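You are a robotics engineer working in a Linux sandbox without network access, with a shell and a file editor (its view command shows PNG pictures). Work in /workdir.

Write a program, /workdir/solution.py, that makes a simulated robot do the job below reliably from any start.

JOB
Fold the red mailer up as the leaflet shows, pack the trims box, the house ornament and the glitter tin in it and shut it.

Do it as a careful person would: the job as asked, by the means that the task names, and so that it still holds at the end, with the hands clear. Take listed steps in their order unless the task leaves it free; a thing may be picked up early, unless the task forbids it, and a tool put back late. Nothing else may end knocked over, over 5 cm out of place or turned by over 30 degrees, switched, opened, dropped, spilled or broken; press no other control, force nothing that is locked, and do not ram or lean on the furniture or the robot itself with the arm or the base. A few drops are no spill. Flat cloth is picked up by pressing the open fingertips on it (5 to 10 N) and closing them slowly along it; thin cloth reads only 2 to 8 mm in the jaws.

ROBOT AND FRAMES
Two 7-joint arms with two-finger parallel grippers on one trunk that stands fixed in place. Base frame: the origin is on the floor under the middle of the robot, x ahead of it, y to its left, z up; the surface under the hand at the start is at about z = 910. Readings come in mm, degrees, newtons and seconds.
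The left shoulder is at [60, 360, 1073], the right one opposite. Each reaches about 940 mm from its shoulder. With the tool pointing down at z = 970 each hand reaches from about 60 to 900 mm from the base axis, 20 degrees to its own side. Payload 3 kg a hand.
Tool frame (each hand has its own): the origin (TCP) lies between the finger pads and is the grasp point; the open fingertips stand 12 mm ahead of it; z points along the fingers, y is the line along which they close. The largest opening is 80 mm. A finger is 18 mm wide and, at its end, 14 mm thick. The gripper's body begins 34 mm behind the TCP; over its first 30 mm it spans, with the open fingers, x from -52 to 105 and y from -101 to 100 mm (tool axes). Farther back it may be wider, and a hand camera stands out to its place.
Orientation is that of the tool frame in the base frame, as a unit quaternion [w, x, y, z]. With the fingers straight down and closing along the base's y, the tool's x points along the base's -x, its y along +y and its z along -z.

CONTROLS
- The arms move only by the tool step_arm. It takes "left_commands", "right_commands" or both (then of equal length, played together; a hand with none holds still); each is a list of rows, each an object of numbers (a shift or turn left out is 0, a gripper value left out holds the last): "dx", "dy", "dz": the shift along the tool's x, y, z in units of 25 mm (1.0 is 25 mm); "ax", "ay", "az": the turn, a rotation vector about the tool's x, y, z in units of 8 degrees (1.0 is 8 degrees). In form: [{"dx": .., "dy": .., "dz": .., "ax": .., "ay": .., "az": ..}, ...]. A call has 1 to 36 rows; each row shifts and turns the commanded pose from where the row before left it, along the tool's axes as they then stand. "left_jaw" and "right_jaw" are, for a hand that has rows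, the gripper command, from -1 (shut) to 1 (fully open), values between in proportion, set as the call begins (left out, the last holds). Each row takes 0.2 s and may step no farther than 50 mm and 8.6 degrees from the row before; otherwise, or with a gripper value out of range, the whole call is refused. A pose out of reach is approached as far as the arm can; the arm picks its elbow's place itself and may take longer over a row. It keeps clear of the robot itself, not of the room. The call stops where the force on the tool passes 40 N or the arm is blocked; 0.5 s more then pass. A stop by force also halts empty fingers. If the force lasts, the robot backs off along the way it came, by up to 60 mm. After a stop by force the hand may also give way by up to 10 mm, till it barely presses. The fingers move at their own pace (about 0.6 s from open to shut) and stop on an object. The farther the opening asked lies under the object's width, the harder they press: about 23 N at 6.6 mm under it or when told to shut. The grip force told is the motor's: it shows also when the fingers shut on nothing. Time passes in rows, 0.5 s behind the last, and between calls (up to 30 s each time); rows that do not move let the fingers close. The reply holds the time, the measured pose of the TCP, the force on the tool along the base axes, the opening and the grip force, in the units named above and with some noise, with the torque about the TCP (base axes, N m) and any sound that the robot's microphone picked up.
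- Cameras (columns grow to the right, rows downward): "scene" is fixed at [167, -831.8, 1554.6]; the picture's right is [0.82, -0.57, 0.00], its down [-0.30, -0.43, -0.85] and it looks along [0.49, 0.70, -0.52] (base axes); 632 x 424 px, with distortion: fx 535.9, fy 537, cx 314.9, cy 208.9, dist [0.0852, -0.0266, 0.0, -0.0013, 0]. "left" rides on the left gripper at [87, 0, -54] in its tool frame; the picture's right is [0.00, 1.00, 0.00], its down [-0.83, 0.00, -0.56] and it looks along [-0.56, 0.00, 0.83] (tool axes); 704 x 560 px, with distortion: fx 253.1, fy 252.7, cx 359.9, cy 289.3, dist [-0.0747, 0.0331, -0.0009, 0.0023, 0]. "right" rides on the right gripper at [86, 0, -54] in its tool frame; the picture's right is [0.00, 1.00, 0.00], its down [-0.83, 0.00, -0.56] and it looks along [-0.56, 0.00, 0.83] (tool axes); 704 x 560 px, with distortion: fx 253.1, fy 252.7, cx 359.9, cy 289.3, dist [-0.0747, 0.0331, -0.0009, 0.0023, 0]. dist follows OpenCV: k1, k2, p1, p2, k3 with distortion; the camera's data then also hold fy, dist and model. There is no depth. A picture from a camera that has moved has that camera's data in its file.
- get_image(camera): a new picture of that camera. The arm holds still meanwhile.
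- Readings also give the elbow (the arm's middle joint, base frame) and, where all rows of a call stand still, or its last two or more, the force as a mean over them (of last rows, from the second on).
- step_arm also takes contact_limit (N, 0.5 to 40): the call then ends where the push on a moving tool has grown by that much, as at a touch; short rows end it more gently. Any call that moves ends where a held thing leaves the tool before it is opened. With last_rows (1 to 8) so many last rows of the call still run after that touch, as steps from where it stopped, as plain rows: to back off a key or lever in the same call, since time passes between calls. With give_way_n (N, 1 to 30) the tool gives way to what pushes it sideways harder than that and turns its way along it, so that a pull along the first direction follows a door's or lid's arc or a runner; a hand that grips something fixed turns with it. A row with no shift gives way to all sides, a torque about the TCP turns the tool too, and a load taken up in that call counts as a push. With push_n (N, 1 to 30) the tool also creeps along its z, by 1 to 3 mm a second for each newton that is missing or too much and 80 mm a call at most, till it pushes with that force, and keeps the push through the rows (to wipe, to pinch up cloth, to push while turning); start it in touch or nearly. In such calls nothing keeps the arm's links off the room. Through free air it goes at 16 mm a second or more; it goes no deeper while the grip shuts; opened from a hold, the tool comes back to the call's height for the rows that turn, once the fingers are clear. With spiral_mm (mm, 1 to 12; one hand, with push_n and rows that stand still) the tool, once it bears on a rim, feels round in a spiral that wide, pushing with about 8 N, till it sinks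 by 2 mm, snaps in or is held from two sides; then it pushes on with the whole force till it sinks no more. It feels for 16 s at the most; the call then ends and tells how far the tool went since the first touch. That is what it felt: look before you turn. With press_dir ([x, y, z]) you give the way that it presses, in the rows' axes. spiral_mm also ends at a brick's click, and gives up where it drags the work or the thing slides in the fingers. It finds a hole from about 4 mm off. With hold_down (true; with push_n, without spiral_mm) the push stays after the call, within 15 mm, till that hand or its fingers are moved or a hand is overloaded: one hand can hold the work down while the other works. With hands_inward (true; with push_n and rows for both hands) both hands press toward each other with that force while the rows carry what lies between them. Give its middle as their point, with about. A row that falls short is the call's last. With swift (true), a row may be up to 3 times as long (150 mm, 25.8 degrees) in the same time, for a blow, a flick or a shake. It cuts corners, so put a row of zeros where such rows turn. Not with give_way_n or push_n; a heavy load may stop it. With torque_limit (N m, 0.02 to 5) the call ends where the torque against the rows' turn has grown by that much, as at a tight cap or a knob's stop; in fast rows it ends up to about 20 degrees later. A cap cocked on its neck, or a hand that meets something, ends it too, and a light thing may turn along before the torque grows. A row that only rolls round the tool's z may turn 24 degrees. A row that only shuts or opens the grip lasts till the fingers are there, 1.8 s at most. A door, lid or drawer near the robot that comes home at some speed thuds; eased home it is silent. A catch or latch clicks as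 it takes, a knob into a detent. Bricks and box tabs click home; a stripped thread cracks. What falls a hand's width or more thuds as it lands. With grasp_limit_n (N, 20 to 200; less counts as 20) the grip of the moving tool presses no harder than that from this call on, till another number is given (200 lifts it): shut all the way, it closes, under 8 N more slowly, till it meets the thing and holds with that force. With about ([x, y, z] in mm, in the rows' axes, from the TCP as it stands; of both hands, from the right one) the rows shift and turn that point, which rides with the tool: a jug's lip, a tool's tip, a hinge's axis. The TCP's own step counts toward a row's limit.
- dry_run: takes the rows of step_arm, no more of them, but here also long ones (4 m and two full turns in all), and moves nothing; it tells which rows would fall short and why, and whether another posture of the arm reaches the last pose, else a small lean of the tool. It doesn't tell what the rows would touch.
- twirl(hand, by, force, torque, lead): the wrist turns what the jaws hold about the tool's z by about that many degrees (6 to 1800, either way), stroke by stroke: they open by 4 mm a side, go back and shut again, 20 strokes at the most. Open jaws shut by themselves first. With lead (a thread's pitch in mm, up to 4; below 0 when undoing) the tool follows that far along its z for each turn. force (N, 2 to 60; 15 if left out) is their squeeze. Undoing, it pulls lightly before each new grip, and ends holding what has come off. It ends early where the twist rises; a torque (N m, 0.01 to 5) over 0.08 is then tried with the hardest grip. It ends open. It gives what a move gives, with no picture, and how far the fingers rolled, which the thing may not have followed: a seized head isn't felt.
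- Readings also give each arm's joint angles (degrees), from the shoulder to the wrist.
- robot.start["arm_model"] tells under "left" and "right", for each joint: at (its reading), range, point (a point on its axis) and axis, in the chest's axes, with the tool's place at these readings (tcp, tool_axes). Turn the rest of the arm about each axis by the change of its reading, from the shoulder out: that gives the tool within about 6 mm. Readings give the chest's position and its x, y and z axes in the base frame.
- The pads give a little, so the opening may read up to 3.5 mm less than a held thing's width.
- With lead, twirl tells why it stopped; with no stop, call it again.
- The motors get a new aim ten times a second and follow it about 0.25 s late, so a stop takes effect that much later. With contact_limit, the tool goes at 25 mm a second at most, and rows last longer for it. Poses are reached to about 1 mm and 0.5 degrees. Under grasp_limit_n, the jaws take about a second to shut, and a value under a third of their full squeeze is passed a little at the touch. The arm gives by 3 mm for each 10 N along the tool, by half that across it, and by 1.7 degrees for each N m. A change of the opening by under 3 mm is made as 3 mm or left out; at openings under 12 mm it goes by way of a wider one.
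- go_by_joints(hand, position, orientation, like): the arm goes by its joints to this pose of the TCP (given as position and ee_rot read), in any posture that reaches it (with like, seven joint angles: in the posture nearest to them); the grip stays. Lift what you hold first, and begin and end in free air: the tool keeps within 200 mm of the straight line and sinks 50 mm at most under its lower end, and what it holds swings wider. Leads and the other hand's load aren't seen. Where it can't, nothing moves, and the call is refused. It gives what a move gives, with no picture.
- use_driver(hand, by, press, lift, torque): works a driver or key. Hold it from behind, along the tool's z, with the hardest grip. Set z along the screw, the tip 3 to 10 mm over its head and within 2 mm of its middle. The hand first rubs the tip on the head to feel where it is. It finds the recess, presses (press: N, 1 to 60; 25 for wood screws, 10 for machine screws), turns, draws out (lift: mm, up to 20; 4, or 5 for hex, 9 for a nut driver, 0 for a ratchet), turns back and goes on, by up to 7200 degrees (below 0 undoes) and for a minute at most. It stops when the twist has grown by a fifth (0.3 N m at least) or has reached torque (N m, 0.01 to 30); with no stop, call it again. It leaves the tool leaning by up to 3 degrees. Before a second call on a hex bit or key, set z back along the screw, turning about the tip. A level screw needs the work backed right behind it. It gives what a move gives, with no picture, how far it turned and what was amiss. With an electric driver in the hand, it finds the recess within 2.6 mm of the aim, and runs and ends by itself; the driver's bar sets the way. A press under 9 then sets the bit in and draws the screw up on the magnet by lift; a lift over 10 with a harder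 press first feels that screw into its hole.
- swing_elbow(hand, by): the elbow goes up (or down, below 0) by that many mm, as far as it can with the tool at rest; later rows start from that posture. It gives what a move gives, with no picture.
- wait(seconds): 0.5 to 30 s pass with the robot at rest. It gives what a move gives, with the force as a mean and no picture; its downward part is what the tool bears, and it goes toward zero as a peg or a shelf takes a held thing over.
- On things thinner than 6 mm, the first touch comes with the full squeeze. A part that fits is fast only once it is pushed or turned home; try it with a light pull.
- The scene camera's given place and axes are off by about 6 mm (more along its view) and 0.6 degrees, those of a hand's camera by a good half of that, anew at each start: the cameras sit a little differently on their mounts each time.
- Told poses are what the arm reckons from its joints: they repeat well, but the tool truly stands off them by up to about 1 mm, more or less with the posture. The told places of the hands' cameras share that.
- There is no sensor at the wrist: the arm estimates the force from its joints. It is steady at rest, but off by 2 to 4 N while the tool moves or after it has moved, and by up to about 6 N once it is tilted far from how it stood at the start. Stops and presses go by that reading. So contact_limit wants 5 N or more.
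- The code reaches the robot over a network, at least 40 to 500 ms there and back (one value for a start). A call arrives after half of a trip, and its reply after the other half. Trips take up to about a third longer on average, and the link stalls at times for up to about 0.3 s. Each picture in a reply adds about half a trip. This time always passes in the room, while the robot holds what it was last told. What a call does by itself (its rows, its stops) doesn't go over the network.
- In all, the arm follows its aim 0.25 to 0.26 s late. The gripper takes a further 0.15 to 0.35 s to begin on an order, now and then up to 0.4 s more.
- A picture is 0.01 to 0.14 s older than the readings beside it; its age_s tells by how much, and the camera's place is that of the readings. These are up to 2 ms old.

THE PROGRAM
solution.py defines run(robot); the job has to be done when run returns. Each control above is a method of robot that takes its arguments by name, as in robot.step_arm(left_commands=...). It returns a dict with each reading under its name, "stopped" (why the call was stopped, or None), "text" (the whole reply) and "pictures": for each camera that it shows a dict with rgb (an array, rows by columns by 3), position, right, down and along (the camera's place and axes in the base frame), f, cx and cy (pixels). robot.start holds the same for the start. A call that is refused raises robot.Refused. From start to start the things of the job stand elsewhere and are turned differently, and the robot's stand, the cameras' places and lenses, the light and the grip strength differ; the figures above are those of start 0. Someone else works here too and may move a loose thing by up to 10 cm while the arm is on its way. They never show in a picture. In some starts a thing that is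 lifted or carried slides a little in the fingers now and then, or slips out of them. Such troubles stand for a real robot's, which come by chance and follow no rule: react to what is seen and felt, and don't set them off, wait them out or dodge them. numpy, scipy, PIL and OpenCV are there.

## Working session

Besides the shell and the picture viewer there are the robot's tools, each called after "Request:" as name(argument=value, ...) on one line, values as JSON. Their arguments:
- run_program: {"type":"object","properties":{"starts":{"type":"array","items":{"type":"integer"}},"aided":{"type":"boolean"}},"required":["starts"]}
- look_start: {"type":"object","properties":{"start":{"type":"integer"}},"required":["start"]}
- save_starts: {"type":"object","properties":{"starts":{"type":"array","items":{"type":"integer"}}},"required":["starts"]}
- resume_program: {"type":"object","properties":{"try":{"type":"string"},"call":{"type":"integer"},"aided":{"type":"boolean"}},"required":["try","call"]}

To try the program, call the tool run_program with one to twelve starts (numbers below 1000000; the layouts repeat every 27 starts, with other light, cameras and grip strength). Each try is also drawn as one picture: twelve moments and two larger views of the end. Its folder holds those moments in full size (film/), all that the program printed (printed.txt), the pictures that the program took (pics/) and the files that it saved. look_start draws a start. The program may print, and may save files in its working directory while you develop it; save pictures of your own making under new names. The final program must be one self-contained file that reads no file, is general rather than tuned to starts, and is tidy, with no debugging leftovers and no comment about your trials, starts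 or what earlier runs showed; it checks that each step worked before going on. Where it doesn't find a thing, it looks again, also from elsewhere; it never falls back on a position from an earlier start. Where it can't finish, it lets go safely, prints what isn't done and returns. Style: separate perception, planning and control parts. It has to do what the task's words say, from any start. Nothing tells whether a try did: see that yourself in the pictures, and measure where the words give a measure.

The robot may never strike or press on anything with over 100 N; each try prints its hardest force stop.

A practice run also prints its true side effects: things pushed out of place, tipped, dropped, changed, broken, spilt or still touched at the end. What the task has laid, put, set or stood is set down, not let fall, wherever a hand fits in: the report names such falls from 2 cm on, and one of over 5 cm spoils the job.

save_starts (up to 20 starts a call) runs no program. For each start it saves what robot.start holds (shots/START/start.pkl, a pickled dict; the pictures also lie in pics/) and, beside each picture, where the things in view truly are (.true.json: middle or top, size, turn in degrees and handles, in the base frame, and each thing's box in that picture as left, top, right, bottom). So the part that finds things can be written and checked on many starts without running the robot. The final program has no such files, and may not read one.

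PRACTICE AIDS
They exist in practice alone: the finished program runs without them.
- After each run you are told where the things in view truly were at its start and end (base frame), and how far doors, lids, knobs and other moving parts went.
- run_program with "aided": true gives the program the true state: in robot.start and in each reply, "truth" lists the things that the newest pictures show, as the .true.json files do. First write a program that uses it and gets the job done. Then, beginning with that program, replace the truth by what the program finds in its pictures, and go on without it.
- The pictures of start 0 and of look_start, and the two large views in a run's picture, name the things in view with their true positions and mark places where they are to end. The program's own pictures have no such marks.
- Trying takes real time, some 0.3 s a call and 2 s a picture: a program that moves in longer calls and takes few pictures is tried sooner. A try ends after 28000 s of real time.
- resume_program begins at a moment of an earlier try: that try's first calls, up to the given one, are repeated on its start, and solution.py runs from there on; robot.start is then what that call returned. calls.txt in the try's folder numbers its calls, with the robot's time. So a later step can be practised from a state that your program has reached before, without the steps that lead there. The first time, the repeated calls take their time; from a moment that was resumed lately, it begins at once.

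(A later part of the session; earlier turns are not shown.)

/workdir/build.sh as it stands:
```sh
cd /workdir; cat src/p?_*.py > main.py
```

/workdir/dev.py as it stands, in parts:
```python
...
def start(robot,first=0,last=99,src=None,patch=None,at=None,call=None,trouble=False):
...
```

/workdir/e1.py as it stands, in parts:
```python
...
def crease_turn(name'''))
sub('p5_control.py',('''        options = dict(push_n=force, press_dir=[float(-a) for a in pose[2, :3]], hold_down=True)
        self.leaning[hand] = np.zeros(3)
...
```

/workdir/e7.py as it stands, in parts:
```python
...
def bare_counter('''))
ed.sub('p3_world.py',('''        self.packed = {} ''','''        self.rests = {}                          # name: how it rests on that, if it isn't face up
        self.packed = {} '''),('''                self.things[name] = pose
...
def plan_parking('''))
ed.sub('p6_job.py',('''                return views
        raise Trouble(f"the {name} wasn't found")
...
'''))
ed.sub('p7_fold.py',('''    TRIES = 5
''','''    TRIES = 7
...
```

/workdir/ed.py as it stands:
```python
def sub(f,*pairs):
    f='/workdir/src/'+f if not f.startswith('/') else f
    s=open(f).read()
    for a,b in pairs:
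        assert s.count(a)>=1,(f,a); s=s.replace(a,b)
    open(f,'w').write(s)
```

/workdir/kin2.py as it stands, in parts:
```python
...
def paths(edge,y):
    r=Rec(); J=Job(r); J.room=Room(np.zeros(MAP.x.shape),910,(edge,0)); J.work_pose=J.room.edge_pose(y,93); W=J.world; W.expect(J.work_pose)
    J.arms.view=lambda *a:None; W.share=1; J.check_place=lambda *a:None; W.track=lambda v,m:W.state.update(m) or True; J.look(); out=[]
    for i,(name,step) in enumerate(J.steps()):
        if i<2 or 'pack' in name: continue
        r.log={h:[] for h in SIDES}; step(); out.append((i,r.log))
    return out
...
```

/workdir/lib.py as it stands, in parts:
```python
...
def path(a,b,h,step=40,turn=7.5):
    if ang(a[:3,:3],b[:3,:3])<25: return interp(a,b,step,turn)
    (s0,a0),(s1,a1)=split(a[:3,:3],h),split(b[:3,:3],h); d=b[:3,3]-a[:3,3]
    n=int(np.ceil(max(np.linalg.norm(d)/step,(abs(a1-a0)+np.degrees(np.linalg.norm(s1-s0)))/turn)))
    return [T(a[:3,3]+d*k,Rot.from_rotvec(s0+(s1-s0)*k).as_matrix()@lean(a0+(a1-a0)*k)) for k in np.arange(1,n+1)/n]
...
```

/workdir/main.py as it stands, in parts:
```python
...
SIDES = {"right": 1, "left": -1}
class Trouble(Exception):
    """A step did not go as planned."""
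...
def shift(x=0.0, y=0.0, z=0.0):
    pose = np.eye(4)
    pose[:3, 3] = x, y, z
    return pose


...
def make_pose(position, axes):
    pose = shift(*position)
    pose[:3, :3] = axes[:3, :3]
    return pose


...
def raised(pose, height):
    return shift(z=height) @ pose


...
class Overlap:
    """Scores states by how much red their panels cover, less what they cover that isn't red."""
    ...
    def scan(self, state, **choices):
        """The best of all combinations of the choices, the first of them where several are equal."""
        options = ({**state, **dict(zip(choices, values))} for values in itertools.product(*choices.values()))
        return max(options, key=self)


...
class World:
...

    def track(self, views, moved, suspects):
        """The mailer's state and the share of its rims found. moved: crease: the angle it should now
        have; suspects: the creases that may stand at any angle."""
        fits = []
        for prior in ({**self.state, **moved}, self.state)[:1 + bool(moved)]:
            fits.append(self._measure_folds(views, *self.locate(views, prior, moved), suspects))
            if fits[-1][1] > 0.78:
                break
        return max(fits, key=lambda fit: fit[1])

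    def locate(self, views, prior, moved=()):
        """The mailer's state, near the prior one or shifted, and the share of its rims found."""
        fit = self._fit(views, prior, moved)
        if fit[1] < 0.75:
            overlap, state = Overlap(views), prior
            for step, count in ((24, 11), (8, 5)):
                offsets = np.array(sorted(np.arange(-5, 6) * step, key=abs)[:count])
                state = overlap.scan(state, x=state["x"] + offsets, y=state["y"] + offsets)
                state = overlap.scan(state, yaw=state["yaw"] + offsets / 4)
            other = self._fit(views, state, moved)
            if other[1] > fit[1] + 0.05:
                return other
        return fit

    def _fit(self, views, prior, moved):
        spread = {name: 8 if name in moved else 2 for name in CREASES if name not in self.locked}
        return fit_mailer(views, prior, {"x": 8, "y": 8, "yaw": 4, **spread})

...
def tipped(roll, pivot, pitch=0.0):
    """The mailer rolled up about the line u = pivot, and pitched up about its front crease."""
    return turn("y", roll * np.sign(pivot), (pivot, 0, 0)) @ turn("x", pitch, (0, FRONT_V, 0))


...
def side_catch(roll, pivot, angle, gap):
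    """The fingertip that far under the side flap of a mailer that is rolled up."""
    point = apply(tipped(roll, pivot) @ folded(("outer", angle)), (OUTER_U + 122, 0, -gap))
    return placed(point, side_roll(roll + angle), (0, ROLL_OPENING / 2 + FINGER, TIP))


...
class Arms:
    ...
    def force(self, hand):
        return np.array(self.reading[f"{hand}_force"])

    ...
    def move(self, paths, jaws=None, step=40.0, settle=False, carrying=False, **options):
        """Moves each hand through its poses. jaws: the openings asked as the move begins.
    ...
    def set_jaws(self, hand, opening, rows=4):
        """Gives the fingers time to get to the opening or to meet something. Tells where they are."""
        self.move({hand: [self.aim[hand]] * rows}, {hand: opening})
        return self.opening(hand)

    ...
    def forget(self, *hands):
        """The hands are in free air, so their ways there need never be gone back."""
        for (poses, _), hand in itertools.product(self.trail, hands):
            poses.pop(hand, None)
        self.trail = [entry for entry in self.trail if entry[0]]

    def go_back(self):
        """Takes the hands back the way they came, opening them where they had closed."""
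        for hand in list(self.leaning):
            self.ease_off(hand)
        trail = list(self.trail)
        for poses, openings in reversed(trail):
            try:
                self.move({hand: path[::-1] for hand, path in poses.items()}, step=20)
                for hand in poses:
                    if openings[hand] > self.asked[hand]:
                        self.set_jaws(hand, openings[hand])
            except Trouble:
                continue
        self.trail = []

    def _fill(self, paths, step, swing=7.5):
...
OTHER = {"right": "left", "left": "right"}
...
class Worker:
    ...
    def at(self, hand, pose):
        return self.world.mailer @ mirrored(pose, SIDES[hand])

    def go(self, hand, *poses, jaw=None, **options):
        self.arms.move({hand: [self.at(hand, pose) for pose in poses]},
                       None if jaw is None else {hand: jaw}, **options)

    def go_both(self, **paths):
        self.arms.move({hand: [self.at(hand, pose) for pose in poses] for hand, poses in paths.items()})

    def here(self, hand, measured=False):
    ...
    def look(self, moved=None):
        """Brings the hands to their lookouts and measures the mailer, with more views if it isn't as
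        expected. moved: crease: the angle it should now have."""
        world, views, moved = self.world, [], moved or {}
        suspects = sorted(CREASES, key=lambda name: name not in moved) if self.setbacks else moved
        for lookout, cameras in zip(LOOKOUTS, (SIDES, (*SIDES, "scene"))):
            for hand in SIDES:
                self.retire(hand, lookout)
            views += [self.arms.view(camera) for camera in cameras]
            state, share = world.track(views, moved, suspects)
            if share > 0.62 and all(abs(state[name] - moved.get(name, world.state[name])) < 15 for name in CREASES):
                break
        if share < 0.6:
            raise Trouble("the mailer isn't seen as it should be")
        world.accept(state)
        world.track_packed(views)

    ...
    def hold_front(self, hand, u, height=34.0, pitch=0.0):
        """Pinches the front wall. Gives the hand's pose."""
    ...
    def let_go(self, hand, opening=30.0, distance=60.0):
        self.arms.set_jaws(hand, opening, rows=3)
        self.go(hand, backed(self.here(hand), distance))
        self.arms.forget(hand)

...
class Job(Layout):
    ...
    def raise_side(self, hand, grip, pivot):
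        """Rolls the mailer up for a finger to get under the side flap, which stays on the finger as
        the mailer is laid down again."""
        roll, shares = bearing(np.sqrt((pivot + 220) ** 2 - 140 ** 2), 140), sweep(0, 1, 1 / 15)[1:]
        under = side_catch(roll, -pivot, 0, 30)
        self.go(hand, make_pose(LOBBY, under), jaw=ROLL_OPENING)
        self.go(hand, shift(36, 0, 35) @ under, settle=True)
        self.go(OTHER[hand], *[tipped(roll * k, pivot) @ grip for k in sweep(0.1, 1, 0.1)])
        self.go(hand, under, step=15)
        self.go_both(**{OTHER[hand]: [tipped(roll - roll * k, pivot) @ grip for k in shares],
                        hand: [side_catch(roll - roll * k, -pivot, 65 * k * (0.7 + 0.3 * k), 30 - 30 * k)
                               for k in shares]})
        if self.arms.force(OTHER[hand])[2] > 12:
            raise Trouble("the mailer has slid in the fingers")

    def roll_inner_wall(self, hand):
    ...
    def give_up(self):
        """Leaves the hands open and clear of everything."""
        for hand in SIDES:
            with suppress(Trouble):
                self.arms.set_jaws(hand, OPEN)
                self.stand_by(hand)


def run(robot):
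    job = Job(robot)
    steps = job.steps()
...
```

```bash
cd /workdir && sed -n 205,234p src/p2_see.py && python - <<'E'
import ed
ed.sub('p3_world.py',('''        fit = self._fit(views, prior, moved)
        if fit[1] < 0.75:
            overlap, state = Overlap(views), prior
            for step, count in ((24, 11), (8, 5)):
                offsets = np.array(sorted(np.arange(-5, 6) * step, key=abs)[:count])
                state = overlap.scan(state, x=state["x"] + offsets, y=state["y"] + offsets)
                state = overlap.scan(state, yaw=state["yaw"] + offsets / 4)
            other = self._fit(views, state, moved)
            if other[1] > fit[1] + 0.05:
                return other
        return fit
''','''        fit = self._fit(views, prior, moved)
        for enough, scans in ((0.75, ((24, 11), (8, 5))), (0.5 * lost, ((55, 11), (24, 7), (8, 5)))):
            if fit[1] < enough:
                overlap, state = Overlap(views), prior
                for step, count in scans:
                    offsets = np.array(sorted(np.arange(-5, 6) * step, key=abs)[:count])
                    state = overlap.scan(state, x=state["x"] + offsets, y=state["y"] + offsets)
                    state = overlap.scan(state, yaw=state["yaw"] + offsets / 4)
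                other = self._fit(views, state, moved)
                if other[1] > fit[1] + 0.05:
                    fit = other
        return fit
'''),('''    def locate(self, views, prior, moved=()):
        """The mailer's state, near the prior one or shifted, and the share of its rims found."""
''','''    def locate(self, views, prior, moved=(), lost=False):
        """The mailer's state, near the prior one or shifted, and the share of its rims found.
        lost: it may have got far away."""
'''),('''    def track(self, views, moved, suspects):''','''    def track(self, views, moved, suspects, lost):'''),
('''*self.locate(views, prior, moved), suspects))''','''*self.locate(views, prior, moved, lost), suspects))'''))
ed.sub('p6_job.py',('''world.track(views, moved, suspects)''','''world.track(views, moved, suspects, lost=self.setbacks > 0)'''),
('''    def go_both(self, **paths):
        self.arms.move({hand: [self.at(hand, pose) for pose in poses] for hand, poses in paths.items()})
''','''    def go_both(self, right, left, **options):
        self.arms.move({"right": [self.at("right", pose) for pose in right],
                        "left": [self.at("left", pose) for pose in left]}, **options)
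'''))
ed.sub('p7_fold.py',('''        self.go_both(**{OTHER[hand]: [tipped(roll - roll * k, pivot) @ grip for k in shares],
                        hand: [side_catch(roll - roll * k, -pivot, 65 * k * (0.7 + 0.3 * k), 30 - 30 * k)
                               for k in shares]})
        if self.arms.force(OTHER[hand])[2] > 12:
            raise Trouble("the mailer has slid in the fingers")
''','''        paths = {OTHER[hand]: [tipped(roll - roll * k, pivot) @ grip for k in shares],
                 hand: [side_catch(roll - roll * k, -pivot, 65 * k * (0.7 + 0.3 * k), 30 - 30 * k) for k in shares]}
        with suppress(Blocked):
            self.go_both(**paths, contact_limit=22)
            if self.arms.force(OTHER[hand])[2] < 12:
                return
        self.let_go(OTHER[hand])
        raise Trouble("the mailer has slid in the fingers")
'''))
ed.sub('p5_control.py',('''            try:
                self.move({hand: path[::-1] for hand, path in poses.items()}, step=20)
                for hand in poses:
                    if openings[hand] > self.asked[hand]:
                        self.set_jaws(hand, openings[hand])
            except Trouble:
                continue
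''','''            with suppress(Trouble):
                self.move({hand: path[::-1] for hand, path in poses.items()}, step=20)
            for hand in poses:
                if openings[hand] > self.asked[hand]:
                    with suppress(Trouble):
                        self.set_jaws(hand, openings[hand])
'''))
E
grep -n "go_both\|\.track(" src/*.py; bash build.sh; awk 'length>120' main.py
```

```text
class Overlap:
    """Scores states by how much red their panels cover, less what they cover that isn't red."""

    SHRINK = 3

    def __init__(self, views):
        self.views = views
        self.gains = [((2 * view.red - 1) * view.shown)[::self.SHRINK, ::self.SHRINK] for view in views]
        self.outlines = [np.array([(u, v, CARD / 2) for u, v in panel[-1]]) for panel in PANELS.values()]
        self.breaks = np.cumsum([len(outline) for outline in self.outlines])[:-1]

    def __call__(self, state):
        points = np.vstack([apply(*pair) for pair in zip(panel_poses(state), self.outlines)])
        score = 0.0
        for view, gain in zip(self.views, self.gains):
            mask = np.zeros(gain.shape, np.uint8)
            for outline in np.split(view.project(points, state), self.breaks):
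                if outline.min() > -9000:
                    cv2.fillConvexPoly(mask, np.int32(outline * 8 / self.SHRINK), 1, shift=3)
            score += gain[mask > 0].sum()
        return score

    def scan(self, state, **choices):
        """The best of all combinations of the choices, the first of them where several are equal."""
        options = ({**state, **dict(zip(choices, values))} for values in itertools.product(*choices.values()))
        return max(options, key=self)


src/p6_job.py:28:    def go_both(self, right, left, **options):
src/p6_job.py:61:            state, share = world.track(views, moved, suspects, lost=self.setbacks > 0)
src/p7_fold.py:101:        self.go_both(right=[tipped(26 - 26 * k, END_U, 5 + 5 * k) @ grip for k in shares],
src/p7_fold.py:107:        self.go_both(right=[raised(over_base(32 - 32 * k), 1) for k in shares],
src/p7_fold.py:218:            self.go_both(**paths, contact_limit=22)
```

```bash
cd /workdir && cat > solution.py <<'E'
import sys; sys.path.insert(0,'/workdir')
import dev
def run(robot): dev.start(robot, first=6, last=7, src='162_start176', call=277)
E
```

```text
(no output)
```

Request:
resume_program(try="161_start176", call=277, aided=true)

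```text
start 176: the program ran to its end; ended at 499 s after 55 calls; force stops 0; side effects: none; picture: runs/163_start176/film.png
truly, at the start (base frame, mm): red mailer middle [617.0, 52.0, 911.0], turned -106.0 degrees; trims box middle [737.0, -217.0, 919.0], turned -51.0 degrees; red mailer inside top [621.0, 51.0, 913.0], turned -106.0 degrees; house ornament middle [526.0, -266.0, 919.0], turned 9.0 degrees; glitter tin middle [630.0, -259.0, 919.0], turned 67.0 degrees; window wall middle [442.0, -390.0, 949.0], turned -135.0 degrees; window wall middle [472.0, -420.0, 949.0], turned -135.0 degrees; red door gable middle [502.0, -450.0, 975.0], turned -135.0 degrees; red mailer left front ear middle [567.0, 190.0, 911.0], turned to -0.0 degrees (shut 90.0, open 0.0); red mailer left outer wall middle [654.0, 180.0, 911.0], turned to -0.0 degrees (shut 90.0, open 0.0); red mailer front wall middle [533.0, 76.0, 911.0], turned to 0.0 degrees (shut 90.0, open 0.0); blue window gable middle [531.0, -480.0, 975.0], turned -135.0 degrees; snowy tree middle [565.0, -357.0, 957.0], turned -90.0 degrees; red mailer left wall top middle [664.0, 215.0, 911.0], turned to 0.0 degrees (shut 90.0, open 0.0); wall holder middle [487.0, -435.0, 919.0], turned -135.0 degrees; red mailer left inner wall middle [675.0, 251.0, 911.0], turned to 0.0 degrees (shut 90.0, open 0.0)
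truly, at the end (base frame, mm): red mailer middle [560.0, 89.0, 911.0], turned -91.0 degrees; trims box middle [737.0, -217.0, 919.0], turned -51.0 degrees; red mailer inside top [564.0, 88.0, 913.0], turned -91.0 degrees; house ornament middle [526.0, -266.0, 919.0], turned 9.0 degrees; glitter tin middle [630.0, -259.0, 919.0], turned 67.0 degrees; red mailer right lid wing middle [617.0, -24.0, 1032.0], turned to -1.0 degrees (shut 90.0, open 0.0); red mailer right wall top middle [559.0, -7.0, 980.0], turned to 89.8 degrees (shut 90.0, open 0.0); red mailer left lid wing middle [619.0, 200.0, 1032.0], turned to -0.6 degrees (shut 90.0, open 0.0); red mailer left front ear middle [528.0, 193.0, 945.0], turned to 66.8 degrees (shut 90.0, open 0.0); red mailer right front ear middle [528.0, -6.0, 945.0], turned to 89.5 degrees (shut 90.0, open 0.0); red mailer tuck flap middle [619.0, 88.0, 1115.0], turned to 1.3 degrees (shut 90.0, open 0.0); red mailer right outer wall middle [559.0, -10.0, 946.0], turned to 89.6 degrees (shut 90.0, open 0.0); red mailer right inner wall middle [559.0, -3.0, 946.0], turned to 89.6 degrees (shut 90.0, open 0.0); red mailer left back ear middle [594.0, 192.0, 945.0], turned to 68.0 degrees (shut 90.0, open 0.0); red mailer lid middle [618.0, 88.0, 1032.0], turned to 0.5 degrees (shut 90.0, open 0.0); red mailer left wall top middle [562.0, 258.0, 912.0], turned to 0.4 degrees (shut 90.0, open 0.0)
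truly, parts that move: red mailer left front ear turns from 90 (shut) to 0 (open) degrees: -0 at the start, -26.8 to 126.9 on the way, 66.8 at the end; red mailer left outer wall turns from 90 (shut) to 0 (open) degrees: -0 at the start, -0 to 5.4 on the way, 0.7 at the end; red mailer front wall turns from 90 (shut) to 0 (open) degrees: 0 at the start, 0 to 146.6 on the way, 87.7 at the end; red mailer left wall top turns from 90 (shut) to 0 (open) degrees: 0 at the start, 0 to 2.6 on the way, 0.4 at the end; red mailer left inner wall turns from 90 (shut) to 0 (open) degrees: 0 at the start, 0 to 2.2 on the way, 2.2 at the end; red mailer right back ear turns from 90 (shut) to 0 (open) degrees: 0 at the start, -27.8 to 134.1 on the way, 89.5 at the end; red mailer right wall top turns from 90 (shut) to 0 (open) degrees: 0 at the start, -0.5 to 97.6 on the way, 89.8 at the end; red mailer right outer wall turns from 90 (shut) to 0 (open) degrees: -0 at the start, -2 to 90.4 on the way, 89.6 at the end
```

```bash
cd /workdir && cat > fake.py <<'E'
from main import *
class Fake:
    """pretends the first n step_arm calls, then hands over to the real proxy"""
    def __init__(s,job,n): s.job=job; s.real=job.arms.robot; s.left=n; s.Refused=s.real.Refused; s.start=s.real.start
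    def __getattr__(s,name): return getattr(s.real,name)
    def dry_run(s,**k): return {'text':'every row is in reach'} if s.left>0 else s.real.dry_run(**k)
    def step_arm(s,**k):
        if s.left<=0: return s.real.step_arm(**k)
        s.left-=1; a=s.job.arms; x=dict(a.reading); x['stopped']=None; x['text']=''
        if s.left==0: return {**s.start,'stopped':None}
        for h in SIDES:
            P=a.aim[h].copy()
            for r in k.get(h+'_commands',[]):
                P=P@make_pose([25*r[q] for q in('dx','dy','dz')],Rotation.from_rotvec([8*r[q] for q in('ax','ay','az')],degrees=True).as_matrix())
            x[h+'_position']=P[:3,3]; x[h+'_ee_rot']=np.roll(Rotation.from_matrix(P[:3,:3]).as_quat(),1); x[h+'_gripper_width']=max(a.asked[h],2.5)
        return x
E
cat > solution.py <<'E'
import sys; sys.path.insert(0,'/workdir')
import dev, fake
def patch(job):
    f=fake.Fake(job,8); cp=job.check_place; hf=job.hold_front
    def hold(*a):
        if f.left==8: job.arms.robot=f
        return hf(*a)
    job.hold_front=hold
    job.check_place=lambda *h: f.left>0 or cp(*h)
def run(robot): dev.start(robot, first=6, last=7, src='162_start176', patch=patch)
E
```

```text
(no output)
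```

Request:
resume_program(try="161_start176", call=292, aided=true)

```text
start 176: the program ran to its end; ended at 503 s after 42 calls; force stops 0; side effects: none; picture: runs/164_start176/film.png
truly, at the start (base frame, mm): red mailer middle [617.0, 52.0, 911.0], turned -106.0 degrees; trims box middle [737.0, -217.0, 919.0], turned -51.0 degrees; red mailer inside top [621.0, 51.0, 913.0], turned -106.0 degrees; house ornament middle [526.0, -266.0, 919.0], turned 9.0 degrees; glitter tin middle [630.0, -259.0, 919.0], turned 67.0 degrees; window wall middle [442.0, -390.0, 949.0], turned -135.0 degrees; window wall middle [472.0, -420.0, 949.0], turned -135.0 degrees; red door gable middle [502.0, -450.0, 975.0], turned -135.0 degrees; red mailer left front ear middle [567.0, 190.0, 911.0], turned to -0.0 degrees (shut 90.0, open 0.0); red mailer left outer wall middle [654.0, 180.0, 911.0], turned to -0.0 degrees (shut 90.0, open 0.0); red mailer front wall middle [533.0, 76.0, 911.0], turned to 0.0 degrees (shut 90.0, open 0.0); blue window gable middle [531.0, -480.0, 975.0], turned -135.0 degrees; snowy tree middle [565.0, -357.0, 957.0], turned -90.0 degrees; red mailer left wall top middle [664.0, 215.0, 911.0], turned to 0.0 degrees (shut 90.0, open 0.0); wall holder middle [487.0, -435.0, 919.0], turned -135.0 degrees; red mailer left inner wall middle [675.0, 251.0, 911.0], turned to 0.0 degrees (shut 90.0, open 0.0)
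truly, at the end (base frame, mm): red mailer middle [561.0, 88.0, 911.0], turned -90.0 degrees; trims box middle [737.0, -217.0, 919.0], turned -51.0 degrees; red mailer inside top [565.0, 88.0, 913.0], turned -90.0 degrees; house ornament middle [526.0, -266.0, 919.0], turned 9.0 degrees; glitter tin middle [630.0, -259.0, 919.0], turned 67.0 degrees; red mailer left lid wing middle [619.0, 201.0, 1032.0], turned to -0.6 degrees (shut 90.0, open 0.0); red mailer right lid wing middle [619.0, -24.0, 1032.0], turned to -1.0 degrees (shut 90.0, open 0.0); red mailer right wall top middle [561.0, -7.0, 980.0], turned to 88.8 degrees (shut 90.0, open 0.0); red mailer left front ear middle [528.0, 193.0, 945.0], turned to 66.9 degrees (shut 90.0, open 0.0); red mailer right front ear middle [530.0, -7.0, 945.0], turned to 89.5 degrees (shut 90.0, open 0.0); red mailer tuck flap middle [620.0, 88.0, 1115.0], turned to 1.4 degrees (shut 90.0, open 0.0); red mailer right outer wall middle [561.0, -10.0, 946.0], turned to 89.6 degrees (shut 90.0, open 0.0); red mailer right inner wall middle [561.0, -3.0, 946.0], turned to 90.6 degrees (shut 90.0, open 0.0); red mailer left back ear middle [594.0, 192.0, 945.0], turned to 68.1 degrees (shut 90.0, open 0.0); red mailer lid middle [619.0, 88.0, 1032.0], turned to 1.0 degrees (shut 90.0, open 0.0); red mailer left wall top middle [561.0, 258.0, 912.0], turned to 0.5 degrees (shut 90.0, open 0.0)
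truly, parts that move: red mailer left front ear turns from 90 (shut) to 0 (open) degrees: -0 at the start, -0 to 67.3 on the way, 66.9 at the end; red mailer left outer wall turns from 90 (shut) to 0 (open) degrees: -0 at the start, -0 to 4.8 on the way, 0.3 at the end; red mailer front wall turns from 90 (shut) to 0 (open) degrees: 0 at the start, 0 to 89.4 on the way, 87.7 at the end; red mailer left wall top turns from 90 (shut) to 0 (open) degrees: 0 at the start, 0 to 2.2 on the way, 0.5 at the end; red mailer left inner wall turns from 90 (shut) to 0 (open) degrees: 0 at the start, 0 to 1.9 on the way, 1.9 at the end; red mailer right front ear turns from 90 (shut) to 0 (open) degrees: 67.2 at the start, 67.2 to 90.1 on the way, 89.5 at the end; red mailer right lid wing turns from 90 (shut) to 0 (open) degrees: -1.1 at the start, -1.1 to -1 on the way, -1 at the end; red mailer left lid wing turns from 90 (shut) to 0 (open) degrees: -0.7 at the start, -0.7 to -0.6 on the way, -0.6 at the end
```

```bash
cd /workdir && head -8 runs/164_start176/log.txt | cut -c1-220; cat > solution.py <<'E'
import numpy as np
def run(robot):
    r=robot.start
    print(r.get('text','')[:700])
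    for t in r.get('truth') or []:
        if t['name']=='red mailer' or 'front wall' in t['name'] or 'right outer' in t['name']: print(t['name'],np.round(t['centre']),t.get('tilt'),t.get('now'))
E
```

```text
== 6 roll the right wall in call 276 t=434
  .#278 MOVED red mailer [561  99 976 -90] -> [562  90 912 -89   0] since 276
  .#278 t=439 roll_first_side>raise_side:2334 r p[ 562 -100 1005] F[ 0 -2  1] w50.0 g0 l p[501 135 946] F[0 0 1] w2.5 g37 riw=7 fw=77 lfe=67 rwt=8 row=57 rfe=79 rbe=76 lbe=68 bw=72 | [ 12   4   8 128  55  47 -20] [ 44  -
  .#279 t=440 roll_side>roll_first_side:2287 l p[507 135 946] F[-1  1  1] w2.5 g37 riw=6 lfe=67 rwt=6 row=59 lbe=68 rbe=77 rfe=86 bw=72 | [ 43   2 -17 136   1  41 -64]
  .#281 t=445 roll_side>roll_first_side:2288 r p[554  -8 998] F[ 1 -2  3] w50.4 g0 rwt=53 riw=13 lfe=67 rbe=91 lbe=68 bw=71 | [ 25   7  12 131  40  16  -4]
  .#282 t=446 roll_first_side>let_go:1777 l p[507 135 946] F[ 0  0 -1] w19.4 g0 rwt=54 riw=13 fw=87 lfe=67 lbe=68 bw=71 | [ 43   2 -17 136   1  41 -64]
  .#283 t=448 roll_first_side>let_go:1778 l p[ 507  136 1007] F[-2 -1  0] w19.4 g0 rwt=56 riw=11 fw=86 lfe=67 lbe=68 bw=71 | [ 43  -4 -16 133  -2  50 -62]
  .#285 t=453 roll_side>roll_first_side:2290 l p[ 577  157 1203] F[-2  0  0] w0.0 g28 rwt=58 riw=9 fw=85 bw=71 | [ 27 -16  -3 125 -17  45  33]
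```

Request:
resume_program(try="161_start176", call=294, aided=true)

```text
start 176: the program ran to its end; ended at 438 s after 0 calls; force stops 0; side effects: mailer front is still touched; mailer right inner is still touched; picture: runs/165_start176/film.png
truly, at the start (base frame, mm): red mailer middle [617.0, 52.0, 911.0], turned -106.0 degrees; trims box middle [737.0, -217.0, 919.0], turned -51.0 degrees; red mailer inside top [621.0, 51.0, 913.0], turned -106.0 degrees; house ornament middle [526.0, -266.0, 919.0], turned 9.0 degrees; glitter tin middle [630.0, -259.0, 919.0], turned 67.0 degrees; window wall middle [442.0, -390.0, 949.0], turned -135.0 degrees; window wall middle [472.0, -420.0, 949.0], turned -135.0 degrees; red door gable middle [502.0, -450.0, 975.0], turned -135.0 degrees; red mailer left front ear middle [567.0, 190.0, 911.0], turned to -0.0 degrees (shut 90.0, open 0.0); red mailer left outer wall middle [654.0, 180.0, 911.0], turned to -0.0 degrees (shut 90.0, open 0.0); red mailer front wall middle [533.0, 76.0, 911.0], turned to 0.0 degrees (shut 90.0, open 0.0); blue window gable middle [531.0, -480.0, 975.0], turned -135.0 degrees; snowy tree middle [565.0, -357.0, 957.0], turned -90.0 degrees; red mailer left wall top middle [664.0, 215.0, 911.0], turned to 0.0 degrees (shut 90.0, open 0.0); wall holder middle [487.0, -435.0, 919.0], turned -135.0 degrees; red mailer left inner wall middle [675.0, 251.0, 911.0], turned to 0.0 degrees (shut 90.0, open 0.0)
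truly, at the end (base frame, mm): red mailer middle [562.0, 89.0, 912.0], turned -89.0 degrees; trims box middle [737.0, -217.0, 919.0], turned -51.0 degrees; house ornament middle [526.0, -266.0, 919.0], turned 9.0 degrees; glitter tin middle [630.0, -259.0, 919.0], turned 67.0 degrees; red mailer right inner wall middle [565.0, -57.0, 1008.0], turned to 6.9 degrees (shut 90.0, open 0.0); red mailer front wall middle [501.0, 89.0, 945.0], turned to 77.7 degrees (shut 90.0, open 0.0); red mailer left front ear middle [522.0, 193.0, 949.0], turned to 67.2 degrees (shut 90.0, open 0.0); red mailer right wall top middle [565.0, -46.0, 973.0], turned to 7.7 degrees (shut 90.0, open 0.0); red mailer right outer wall middle [564.0, -27.0, 941.0], turned to 58.5 degrees (shut 90.0, open 0.0); red mailer left outer wall middle [561.0, 222.0, 912.0], turned to 0.7 degrees (shut 90.0, open 0.0); red mailer right front ear middle [526.0, -10.0, 949.0], turned to 79.8 degrees (shut 90.0, open 0.0); red mailer right back ear middle [606.0, -10.0, 950.0], turned to 76.7 degrees (shut 90.0, open 0.0); red mailer left back ear middle [604.0, 194.0, 949.0], turned to 68.4 degrees (shut 90.0, open 0.0); red mailer right lid wing middle [656.0, -22.0, 1025.0], turned to -1.0 degrees (shut 90.0, open 0.0); red mailer back wall middle [627.0, 90.0, 944.0], turned to 72.1 degrees (shut 90.0, open 0.0); red mailer left wall top middle [560.0, 259.0, 913.0], turned to 1.2 degrees (shut 90.0, open 0.0)
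truly, parts that move: red mailer left front ear turns from 90 (shut) to 0 (open) degrees: -0 at the start, -0 to 67.2 on the way, 67.2 at the end; red mailer left outer wall turns from 90 (shut) to 0 (open) degrees: -0 at the start, -0 to 4.8 on the way, 0.7 at the end; red mailer front wall turns from 90 (shut) to 0 (open) degrees: 0 at the start, 0 to 77.7 on the way, 77.7 at the end; red mailer left wall top turns from 90 (shut) to 0 (open) degrees: 0 at the start, 0 to 2.2 on the way, 1.2 at the end; red mailer left inner wall turns from 90 (shut) to 0 (open) degrees: 0 at the start, 0 to 0 on the way, 0 at the end; red mailer right inner wall turns from 90 (shut) to 0 (open) degrees: 0.4 at the start, 0.4 to 6.9 on the way, 6.9 at the end; red mailer right wall top turns from 90 (shut) to 0 (open) degrees: -0.4 at the start, -0.4 to 7.8 on the way, 7.7 at the end; red mailer left back ear turns from 90 (shut) to 0 (open) degrees: 68.4 at the start, 68.4 to 68.4 on the way, 68.4 at the end
t: 437.9
left_position: [500.8, 134.9, 945.7]
left_ee_rot: [0.073, 0.702, 0.705, 0.071]
left_force: [-0.1, -0.6, 2.2]
left_wrist_torque: [0.02, -0.34, 0.26]
left_gripper_width: 2.5
left_finger_force: 37.3
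left_joint angles: [43.7, -1.4, -16.3, 144.3, -12.3, 27.1, -52.0]
left_elbow: [128.0, 328.0, 1390.8]
right_position: [562.5, -99.8, 1005.5]
right_ee_rot: [0.002, -0.002, 0.94, 0.342]
right_force: [-0.4, -3.2, -0.4]
right_wrist_torque: [0.25, -0.09, 0.13]
right_gripper_width: 50.0
right_finger_force: 0.1
right_joint angles: [11.5, 4.4, 8.3, 128.3, 54.8, 46.7, -19.3]
right_elbow: [161.2, -327.0, 1382.0]
left joints allow a turn about the tool's z of: [150.0, -170.0]
right joints allow a turn 
red mailer [562.  89. 912.] 0 None
red mailer front wall [501.  89. 945.] None 77.7
red mailer right outer wall [564. -27. 941.] None 58.5
```

```bash
cd /workdir && cat > solution.py <<'E'
import sys; sys.path.insert(0,'/workdir')
import dev
from main import *
def patch(job):
    gb=job.go_both; rf=job.roll_first_side
    def go_both(right,left,**o):
        if job.setbacks==0: left=[raised(p,-16*(i+1)/15) for i,p in enumerate(left)]
        return gb(right,left,**o)
    def roll():
        if job.setbacks==1:
            pose=job.hold_front('left',30,44)
            job.go('left',shift(200,-30,0)@pose,step=10); job.arms.set_jaws('left',30); job.arms.move({'left':[raised(job.arms.aim['left'],120)]}); job.arms.forget('left')
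            raise Trouble('dragged')
        rf()
    job.go_both=go_both; job.roll_first_side=roll
def run(robot): dev.start(robot, first=6, last=7, src='162_start176', call=277, patch=patch)
E
```

```text
(no output)
```

Request:
resume_program(try="161_start176", call=277, aided=true)

```text
start 176: the program ran to its end; ended at 651 s after 165 calls; force stops 0; side effects: none; picture: runs/166_start176/film.png
truly, at the start (base frame, mm): red mailer middle [617.0, 52.0, 911.0], turned -106.0 degrees; trims box middle [737.0, -217.0, 919.0], turned -51.0 degrees; red mailer inside top [621.0, 51.0, 913.0], turned -106.0 degrees; house ornament middle [526.0, -266.0, 919.0], turned 9.0 degrees; glitter tin middle [630.0, -259.0, 919.0], turned 67.0 degrees; window wall middle [442.0, -390.0, 949.0], turned -135.0 degrees; window wall middle [472.0, -420.0, 949.0], turned -135.0 degrees; red door gable middle [502.0, -450.0, 975.0], turned -135.0 degrees; red mailer left front ear middle [567.0, 190.0, 911.0], turned to -0.0 degrees (shut 90.0, open 0.0); red mailer left outer wall middle [654.0, 180.0, 911.0], turned to -0.0 degrees (shut 90.0, open 0.0); red mailer front wall middle [533.0, 76.0, 911.0], turned to 0.0 degrees (shut 90.0, open 0.0); blue window gable middle [531.0, -480.0, 975.0], turned -135.0 degrees; snowy tree middle [565.0, -357.0, 957.0], turned -90.0 degrees; red mailer left wall top middle [664.0, 215.0, 911.0], turned to 0.0 degrees (shut 90.0, open 0.0); wall holder middle [487.0, -435.0, 919.0], turned -135.0 degrees; red mailer left inner wall middle [675.0, 251.0, 911.0], turned to 0.0 degrees (shut 90.0, open 0.0)
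truly, at the end (base frame, mm): red mailer middle [558.0, 89.0, 911.0], turned -90.0 degrees; trims box middle [737.0, -217.0, 919.0], turned -51.0 degrees; red mailer inside top [562.0, 89.0, 913.0], turned -90.0 degrees; house ornament middle [526.0, -266.0, 919.0], turned 9.0 degrees; glitter tin middle [630.0, -259.0, 919.0], turned 67.0 degrees; red mailer right lid wing middle [612.0, -23.0, 1032.0], turned to -0.9 degrees (shut 90.0, open 0.0); red mailer left lid wing middle [613.0, 201.0, 1032.0], turned to -0.6 degrees (shut 90.0, open 0.0); red mailer right wall top middle [558.0, -6.0, 980.0], turned to 89.1 degrees (shut 90.0, open 0.0); red mailer left front ear middle [525.0, 194.0, 945.0], turned to 66.7 degrees (shut 90.0, open 0.0); red mailer right front ear middle [527.0, -6.0, 945.0], turned to 89.5 degrees (shut 90.0, open 0.0); red mailer tuck flap middle [610.0, 89.0, 1115.0], turned to 1.4 degrees (shut 90.0, open 0.0); red mailer right outer wall middle [558.0, -9.0, 946.0], turned to 89.6 degrees (shut 90.0, open 0.0); red mailer right inner wall middle [558.0, -2.0, 946.0], turned to 90.3 degrees (shut 90.0, open 0.0); red mailer left back ear middle [590.0, 193.0, 944.0], turned to 68.0 degrees (shut 90.0, open 0.0); red mailer lid middle [612.0, 89.0, 1032.0], turned to 0.9 degrees (shut 90.0, open 0.0); red mailer left wall top middle [559.0, 259.0, 912.0], turned to 0.3 degrees (shut 90.0, open 0.0)
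truly, parts that move: red mailer left front ear turns from 90 (shut) to 0 (open) degrees: -0 at the start, -0 to 67.3 on the way, 66.7 at the end; red mailer left outer wall turns from 90 (shut) to 0 (open) degrees: -0 at the start, -0 to 5.4 on the way, 0.5 at the end; red mailer front wall turns from 90 (shut) to 0 (open) degrees: 0 at the start, 0 to 89.9 on the way, 87.8 at the end; red mailer left wall top turns from 90 (shut) to 0 (open) degrees: 0 at the start, 0 to 2.5 on the way, 0.3 at the end; red mailer left inner wall turns from 90 (shut) to 0 (open) degrees: 0 at the start, 0 to 2.2 on the way, 1.9 at the end; red mailer right front ear turns from 90 (shut) to 0 (open) degrees: 67.2 at the start, 67.1 to 90 on the way, 89.5 at the end; red mailer right lid wing turns from 90 (shut) to 0 (open) degrees: -1.1 at the start, -1.1 to -0.9 on the way, -0.9 at the end; red mailer left lid wing turns from 90 (shut) to 0 (open) degrees: -0.7 at the start, -0.7 to -0.6 on the way, -0.6 at the end
Trying to roll the right wall in: the mailer has slid in the fingers.
Trying to roll the right wall in: dragged.
```

```bash
cd /workdir && grep -v "^  \.#[0-9]* t=" runs/166_start176/log.txt | cut -c1-200 | head -40; grep "raise_side:2334\|go_back" runs/166_start176/log.txt | cut -c1-190| head -8
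```

```text
== 6 roll the right wall in call 277 t=416
 #282 check hold_front 0.90 [1.  0.4 0.2] true [1.1 0.3 0. ]
  .#291 MOVED red mailer [560  89 911 -90] -> [559  98 975 -90  20] since 289
  .#294 MOVED red mailer [559  98 975 -90] -> [560  91 912 -89   0] since 292
  #294 roll_first_side>raise_side:2334 stopped in row 15 (left hand): the force on the tool changed by as much as was asked; the commanded pose now l
  .#296 MOVED red mailer [560  92 912 -89] -> [560 120 925 -90   6] since 295
== TROUBLE #296 the mailer has slid in the fingers
  .#298 MOVED red mailer [560 120 925 -90] -> [560 127 911 -89   0] since 296
 #307 begin>look 0.94 [561 127 -89] err [ 1.1 -0.2 -0.1] f=78-0 rfe=67+0 ro=21+0 lfe=67+2 lbe=68+1
 #314 begin>look 0.94 [561 127 -89] err [ 1. -0. -0.] f=78-0 rfe=67+0 ro=21+0 lfe=67+2 lbe=68+1
 #319 check hold_front 0.86 [-0.3  0.5 -0.1] true [-1.  0.  0.]
  .#324 MOVED red mailer [561 127 912 -89] -> [561  90 912 -90   0] since 322
 #330 begin>look 0.92 [561  91 -90] err [ 0.3  0.6 -0.3] rfe=67+0 rbe=68+0 ro=21+0 lfe=67+1 lbe=68+1
 #335 check hold_front 0.90 [-0.1 -0.6  0.1] true [-0.3 -0.6  0.3]
  .#340 MOVED red mailer [562  90 912 -90] -> [534 289 912 -91   0] since 338
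== TROUBLE #343 dragged
 #347 begin>look 0.90 [534 289 -90] err [-0.1 -1.3  0.6] f=77+0 b=73+0 rfe=67+1 rbe=68-0 ro=21+0 lfe=67+2
 #352 check hold_front 0.89 [-0.3  0.4 -0.1] true [ 0.1  1.3 -0.6]
  .#357 MOVED red mailer [534 290 912 -91] -> [560  90 912 -90   1] since 355
 #363 begin>look 0.90 [560  91 -90] err [0.1 0.9 0.1] rfe=67+1 rbe=68-0 ro=21+1 lfe=67+1 lbe=68+1
 #368 check hold_front 0.88 [-0.1 -0.4  0.1] true [-0.1 -0.9 -0.1]
  .#377 MOVED red mailer [560  90 912 -90] -> [559 100 977 -90  20] since 375
  .#380 MOVED red mailer [558 100 976 -90] -> [560  90 912 -89   1] since 378
  #426 lock_side>press_wall:2376  heard: click, click
  #437 go_by_joints retire>take_posture:1602  [  8 -31  28 147  39  31 -37] [ 27 -28 -11 139 -18  43  27]
  #440 go_by_joints retire>take_posture:1602  [  8 -31  28 147  39  31 -37] [  8 -43   3 156  33  42 -55]
 #442 roll_side>look 0.91 [559  90 -90] err [ 0.8  0.9 -0.1] lfe=66+2 lbe=68+1
== END call 442 t=650
  .#294 t=438 roll_first_side>raise_side:2334 r p[ 560 -116 1008] F[ 1 -2 -1] w50.0 g0 l p[499 136 944] F[-2 -1  2] w2.5 g37 fw=79 riw=6 lfe=67 rwt=7 row=51 lbe=68 rfe=78 rbe=73 bw=72 | [ 10
  #294 roll_first_side>raise_side:2334 stopped in row 15 (left hand): the force on the tool changed by as much as was asked; the commanded pose now l
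  .#298 t=444 go_back:1646 r p[ 559 -152 1000] F[ 0 -2  1] w50.4 g0 fw=78 lfe=67 rfe=67 bw=72 lbe=68 row=21 rbe=68 | [  6   4   4 131  64  56 -33]
  .#299 t=446 go_back:1646 r p[ 559 -189 1034] F[1 1 0] w50.4 g0 fw=78 lfe=67 rfe=67 bw=72 lbe=68 rbe=68 row=21 | [  4   0   2 131  60  62 -30]
  .#301 t=448 go_back:1646 r p[ 475 -150 1096] F[ 1 -2  1] w50.4 g0 fw=78 lfe=67 rfe=67 bw=72 lbe=68 rbe=68 row=21 | [  7 -19   5 143  60  62 -21]
  .#303 t=452 go_back:1646 r p[ 452  -70 1146] F[ 0 -2  1] w50.4 g0 fw=78 lfe=67 rfe=67 bw=72 lbe=68 rbe=68 row=21 | [  9 -31  27 146  37  31 -36]
  .#380 t=559 roll_first_side>raise_side:2334 r p[ 561  -98 1006] F[ 0 -4  0] w49.7 g0 l p[498 136 945] F[0 0 2] w2.5 g36 riw=5 fw=76 lfe=67 rwt=6 row=59 rfe=79 rbe=76 lbe=68 bw=71 | [  8   
```

```bash
cd /workdir && for r in runs/162_start1[89]*; do echo $r $(grep -c TROUBLE $r/log.txt) $(grep "== END" $r/log.txt); done; grep -h "stopped in\|limit at" runs/162_start19[13]/log.txt | cut -c1-200
```

```text
runs/162_start187 0 == END call 680 t=1101
runs/162_start188 0 == END call 626 t=950
runs/162_start189 0 == END call 656 t=991
runs/162_start190 1 == END call 757 t=1233
runs/162_start191 0 == END call 667 t=1261
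runs/162_start192 0 == END call 669 t=1179
runs/162_start193 0 == END call 640 t=1122
runs/162_start194 0 == END call 755 t=1105
runs/162_start195 0 == END call 677 t=1239
runs/162_start196 0 == END call 641 t=956
runs/162_start197 0 == END call 685 t=1121
  #134 crease_back_wall>ease_off:1626 stopped in row 2 (right hand): the force on the tool passed its limit at 40 N (the readings are from after the
  #655 shut_lid:2501 stopped in row 7 (right hand): the held thing left the tool; the commanded pose is now the measured one
  #78 lift_front_wall>ease_off:1626 stopped in row 2 (left hand): the force on the tool passed its limit at 40 N (the readings are from after the 
  #628 shut_lid:2501 stopped in row 8 (right hand): the held thing left the tool; the commanded pose is now the measured one
```

```bash
cd /workdir && python - <<'E'
import ed
ed.sub('p7_fold.py',('''        self.let_go(OTHER[hand])
        raise Trouble("the mailer has slid in the fingers")
''','''        self.arms.forget(OTHER[hand])            # that hand keeps the mailer in place till the flap is free
        self.arms.go_back()
        self.let_go(OTHER[hand])
        raise Trouble("the mailer has slid in the fingers")
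'''))
E
bash build.sh; awk 'length>120' main.py; cat > solution.py <<'E'
import sys; sys.path.insert(0,'/workdir')
import dev
from main import *
def patch(job):
    gb=job.go_both
    def go_both(right,left,**o):
        if job.setbacks==0 and 'right inner' not in job.world.locked: left=[raised(p,-22*(i+1)/15) for i,p in enumerate(left)]
        elif job.setbacks==0: right=[raised(p,-22*(i+1)/15) for i,p in enumerate(right)]
        return gb(right,left,**o)
    job.go_both=go_both
def run(robot): dev.start(robot, first=6, last=8, src='162_start176', call=277, patch=patch)
E
```

```text
(no output)
```

Request:
resume_program(try="161_start176", call=277, aided=true)

```text
start 176: the program ran to its end; ended at 726 s after 201 calls; force stops 0; side effects: none; picture: runs/167_start176/film.png
truly, at the start (base frame, mm): red mailer middle [617.0, 52.0, 911.0], turned -106.0 degrees; trims box middle [737.0, -217.0, 919.0], turned -51.0 degrees; red mailer inside top [621.0, 51.0, 913.0], turned -106.0 degrees; house ornament middle [526.0, -266.0, 919.0], turned 9.0 degrees; glitter tin middle [630.0, -259.0, 919.0], turned 67.0 degrees; window wall middle [442.0, -390.0, 949.0], turned -135.0 degrees; window wall middle [472.0, -420.0, 949.0], turned -135.0 degrees; red door gable middle [502.0, -450.0, 975.0], turned -135.0 degrees; red mailer left front ear middle [567.0, 190.0, 911.0], turned to -0.0 degrees (shut 90.0, open 0.0); red mailer left outer wall middle [654.0, 180.0, 911.0], turned to -0.0 degrees (shut 90.0, open 0.0); red mailer front wall middle [533.0, 76.0, 911.0], turned to 0.0 degrees (shut 90.0, open 0.0); blue window gable middle [531.0, -480.0, 975.0], turned -135.0 degrees; snowy tree middle [565.0, -357.0, 957.0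], turned -90.0 degrees; red mailer left wall top middle [664.0, 215.0, 911.0], turned to 0.0 degrees (shut 90.0, open 0.0); wall holder middle [487.0, -435.0, 919.0], turned -135.0 degrees; red mailer left inner wall middle [675.0, 251.0, 911.0], turned to 0.0 degrees (shut 90.0, open 0.0)
truly, at the end (base frame, mm): red mailer middle [568.0, 79.0, 911.0], turned -90.0 degrees; trims box middle [737.0, -217.0, 919.0], turned -51.0 degrees; red mailer inside top [572.0, 79.0, 913.0], turned -90.0 degrees; house ornament middle [526.0, -266.0, 919.0], turned 9.0 degrees; glitter tin middle [630.0, -259.0, 919.0], turned 67.0 degrees; red mailer left lid wing middle [625.0, 191.0, 1032.0], turned to -0.5 degrees (shut 90.0, open 0.0); red mailer right lid wing middle [623.0, -33.0, 1032.0], turned to -0.8 degrees (shut 90.0, open 0.0); red mailer left wall top middle [569.0, 175.0, 980.0], turned to 90.3 degrees (shut 90.0, open 0.0); red mailer right wall top middle [568.0, -16.0, 980.0], turned to 88.7 degrees (shut 90.0, open 0.0); red mailer left front ear middle [538.0, 175.0, 944.0], turned to 89.5 degrees (shut 90.0, open 0.0); red mailer right front ear middle [537.0, -16.0, 944.0], turned to 89.5 degrees (shut 90.0, open 0.0); red mailer tuck flap middle [624.0, 79.0, 1115.0], turned to 1.2 degrees (shut 90.0, open 0.0); red mailer left outer wall middle [569.0, 178.0, 946.0], turned to 89.6 degrees (shut 90.0, open 0.0); red mailer right outer wall middle [568.0, -19.0, 946.0], turned to 89.6 degrees (shut 90.0, open 0.0); red mailer left inner wall middle [569.0, 171.0, 946.0], turned to 89.1 degrees (shut 90.0, open 0.0); red mailer right inner wall middle [568.0, -12.0, 946.0], turned to 90.7 degrees (shut 90.0, open 0.0)
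truly, parts that move: red mailer left front ear turns from 90 (shut) to 0 (open) degrees: -0 at the start, -0 to 90 on the way, 89.5 at the end; red mailer left outer wall turns from 90 (shut) to 0 (open) degrees: -0 at the start, -0 to 90.4 on the way, 89.6 at the end; red mailer front wall turns from 90 (shut) to 0 (open) degrees: 0 at the start, 0 to 90.2 on the way, 89.2 at the end; red mailer left wall top turns from 90 (shut) to 0 (open) degrees: 0 at the start, 0 to 99 on the way, 90.3 at the end; red mailer left inner wall turns from 90 (shut) to 0 (open) degrees: 0 at the start, 0 to 103.9 on the way, 89.1 at the end; red mailer right front ear turns from 90 (shut) to 0 (open) degrees: 67.2 at the start, 67.2 to 90 on the way, 89.5 at the end; red mailer right lid wing turns from 90 (shut) to 0 (open) degrees: -1.1 at the start, -1.1 to -0.8 on the way, -0.8 at the end; red mailer left lid wing turns from 90 (shut) to 0 (open) degrees: -0.7 at the start, -0.7 to -0.5 on the way, -0.5 at the end
Trying to roll the right wall in: the mailer has slid in the fingers.
Trying to roll the left wall in: the mailer has slid in the fingers.
```

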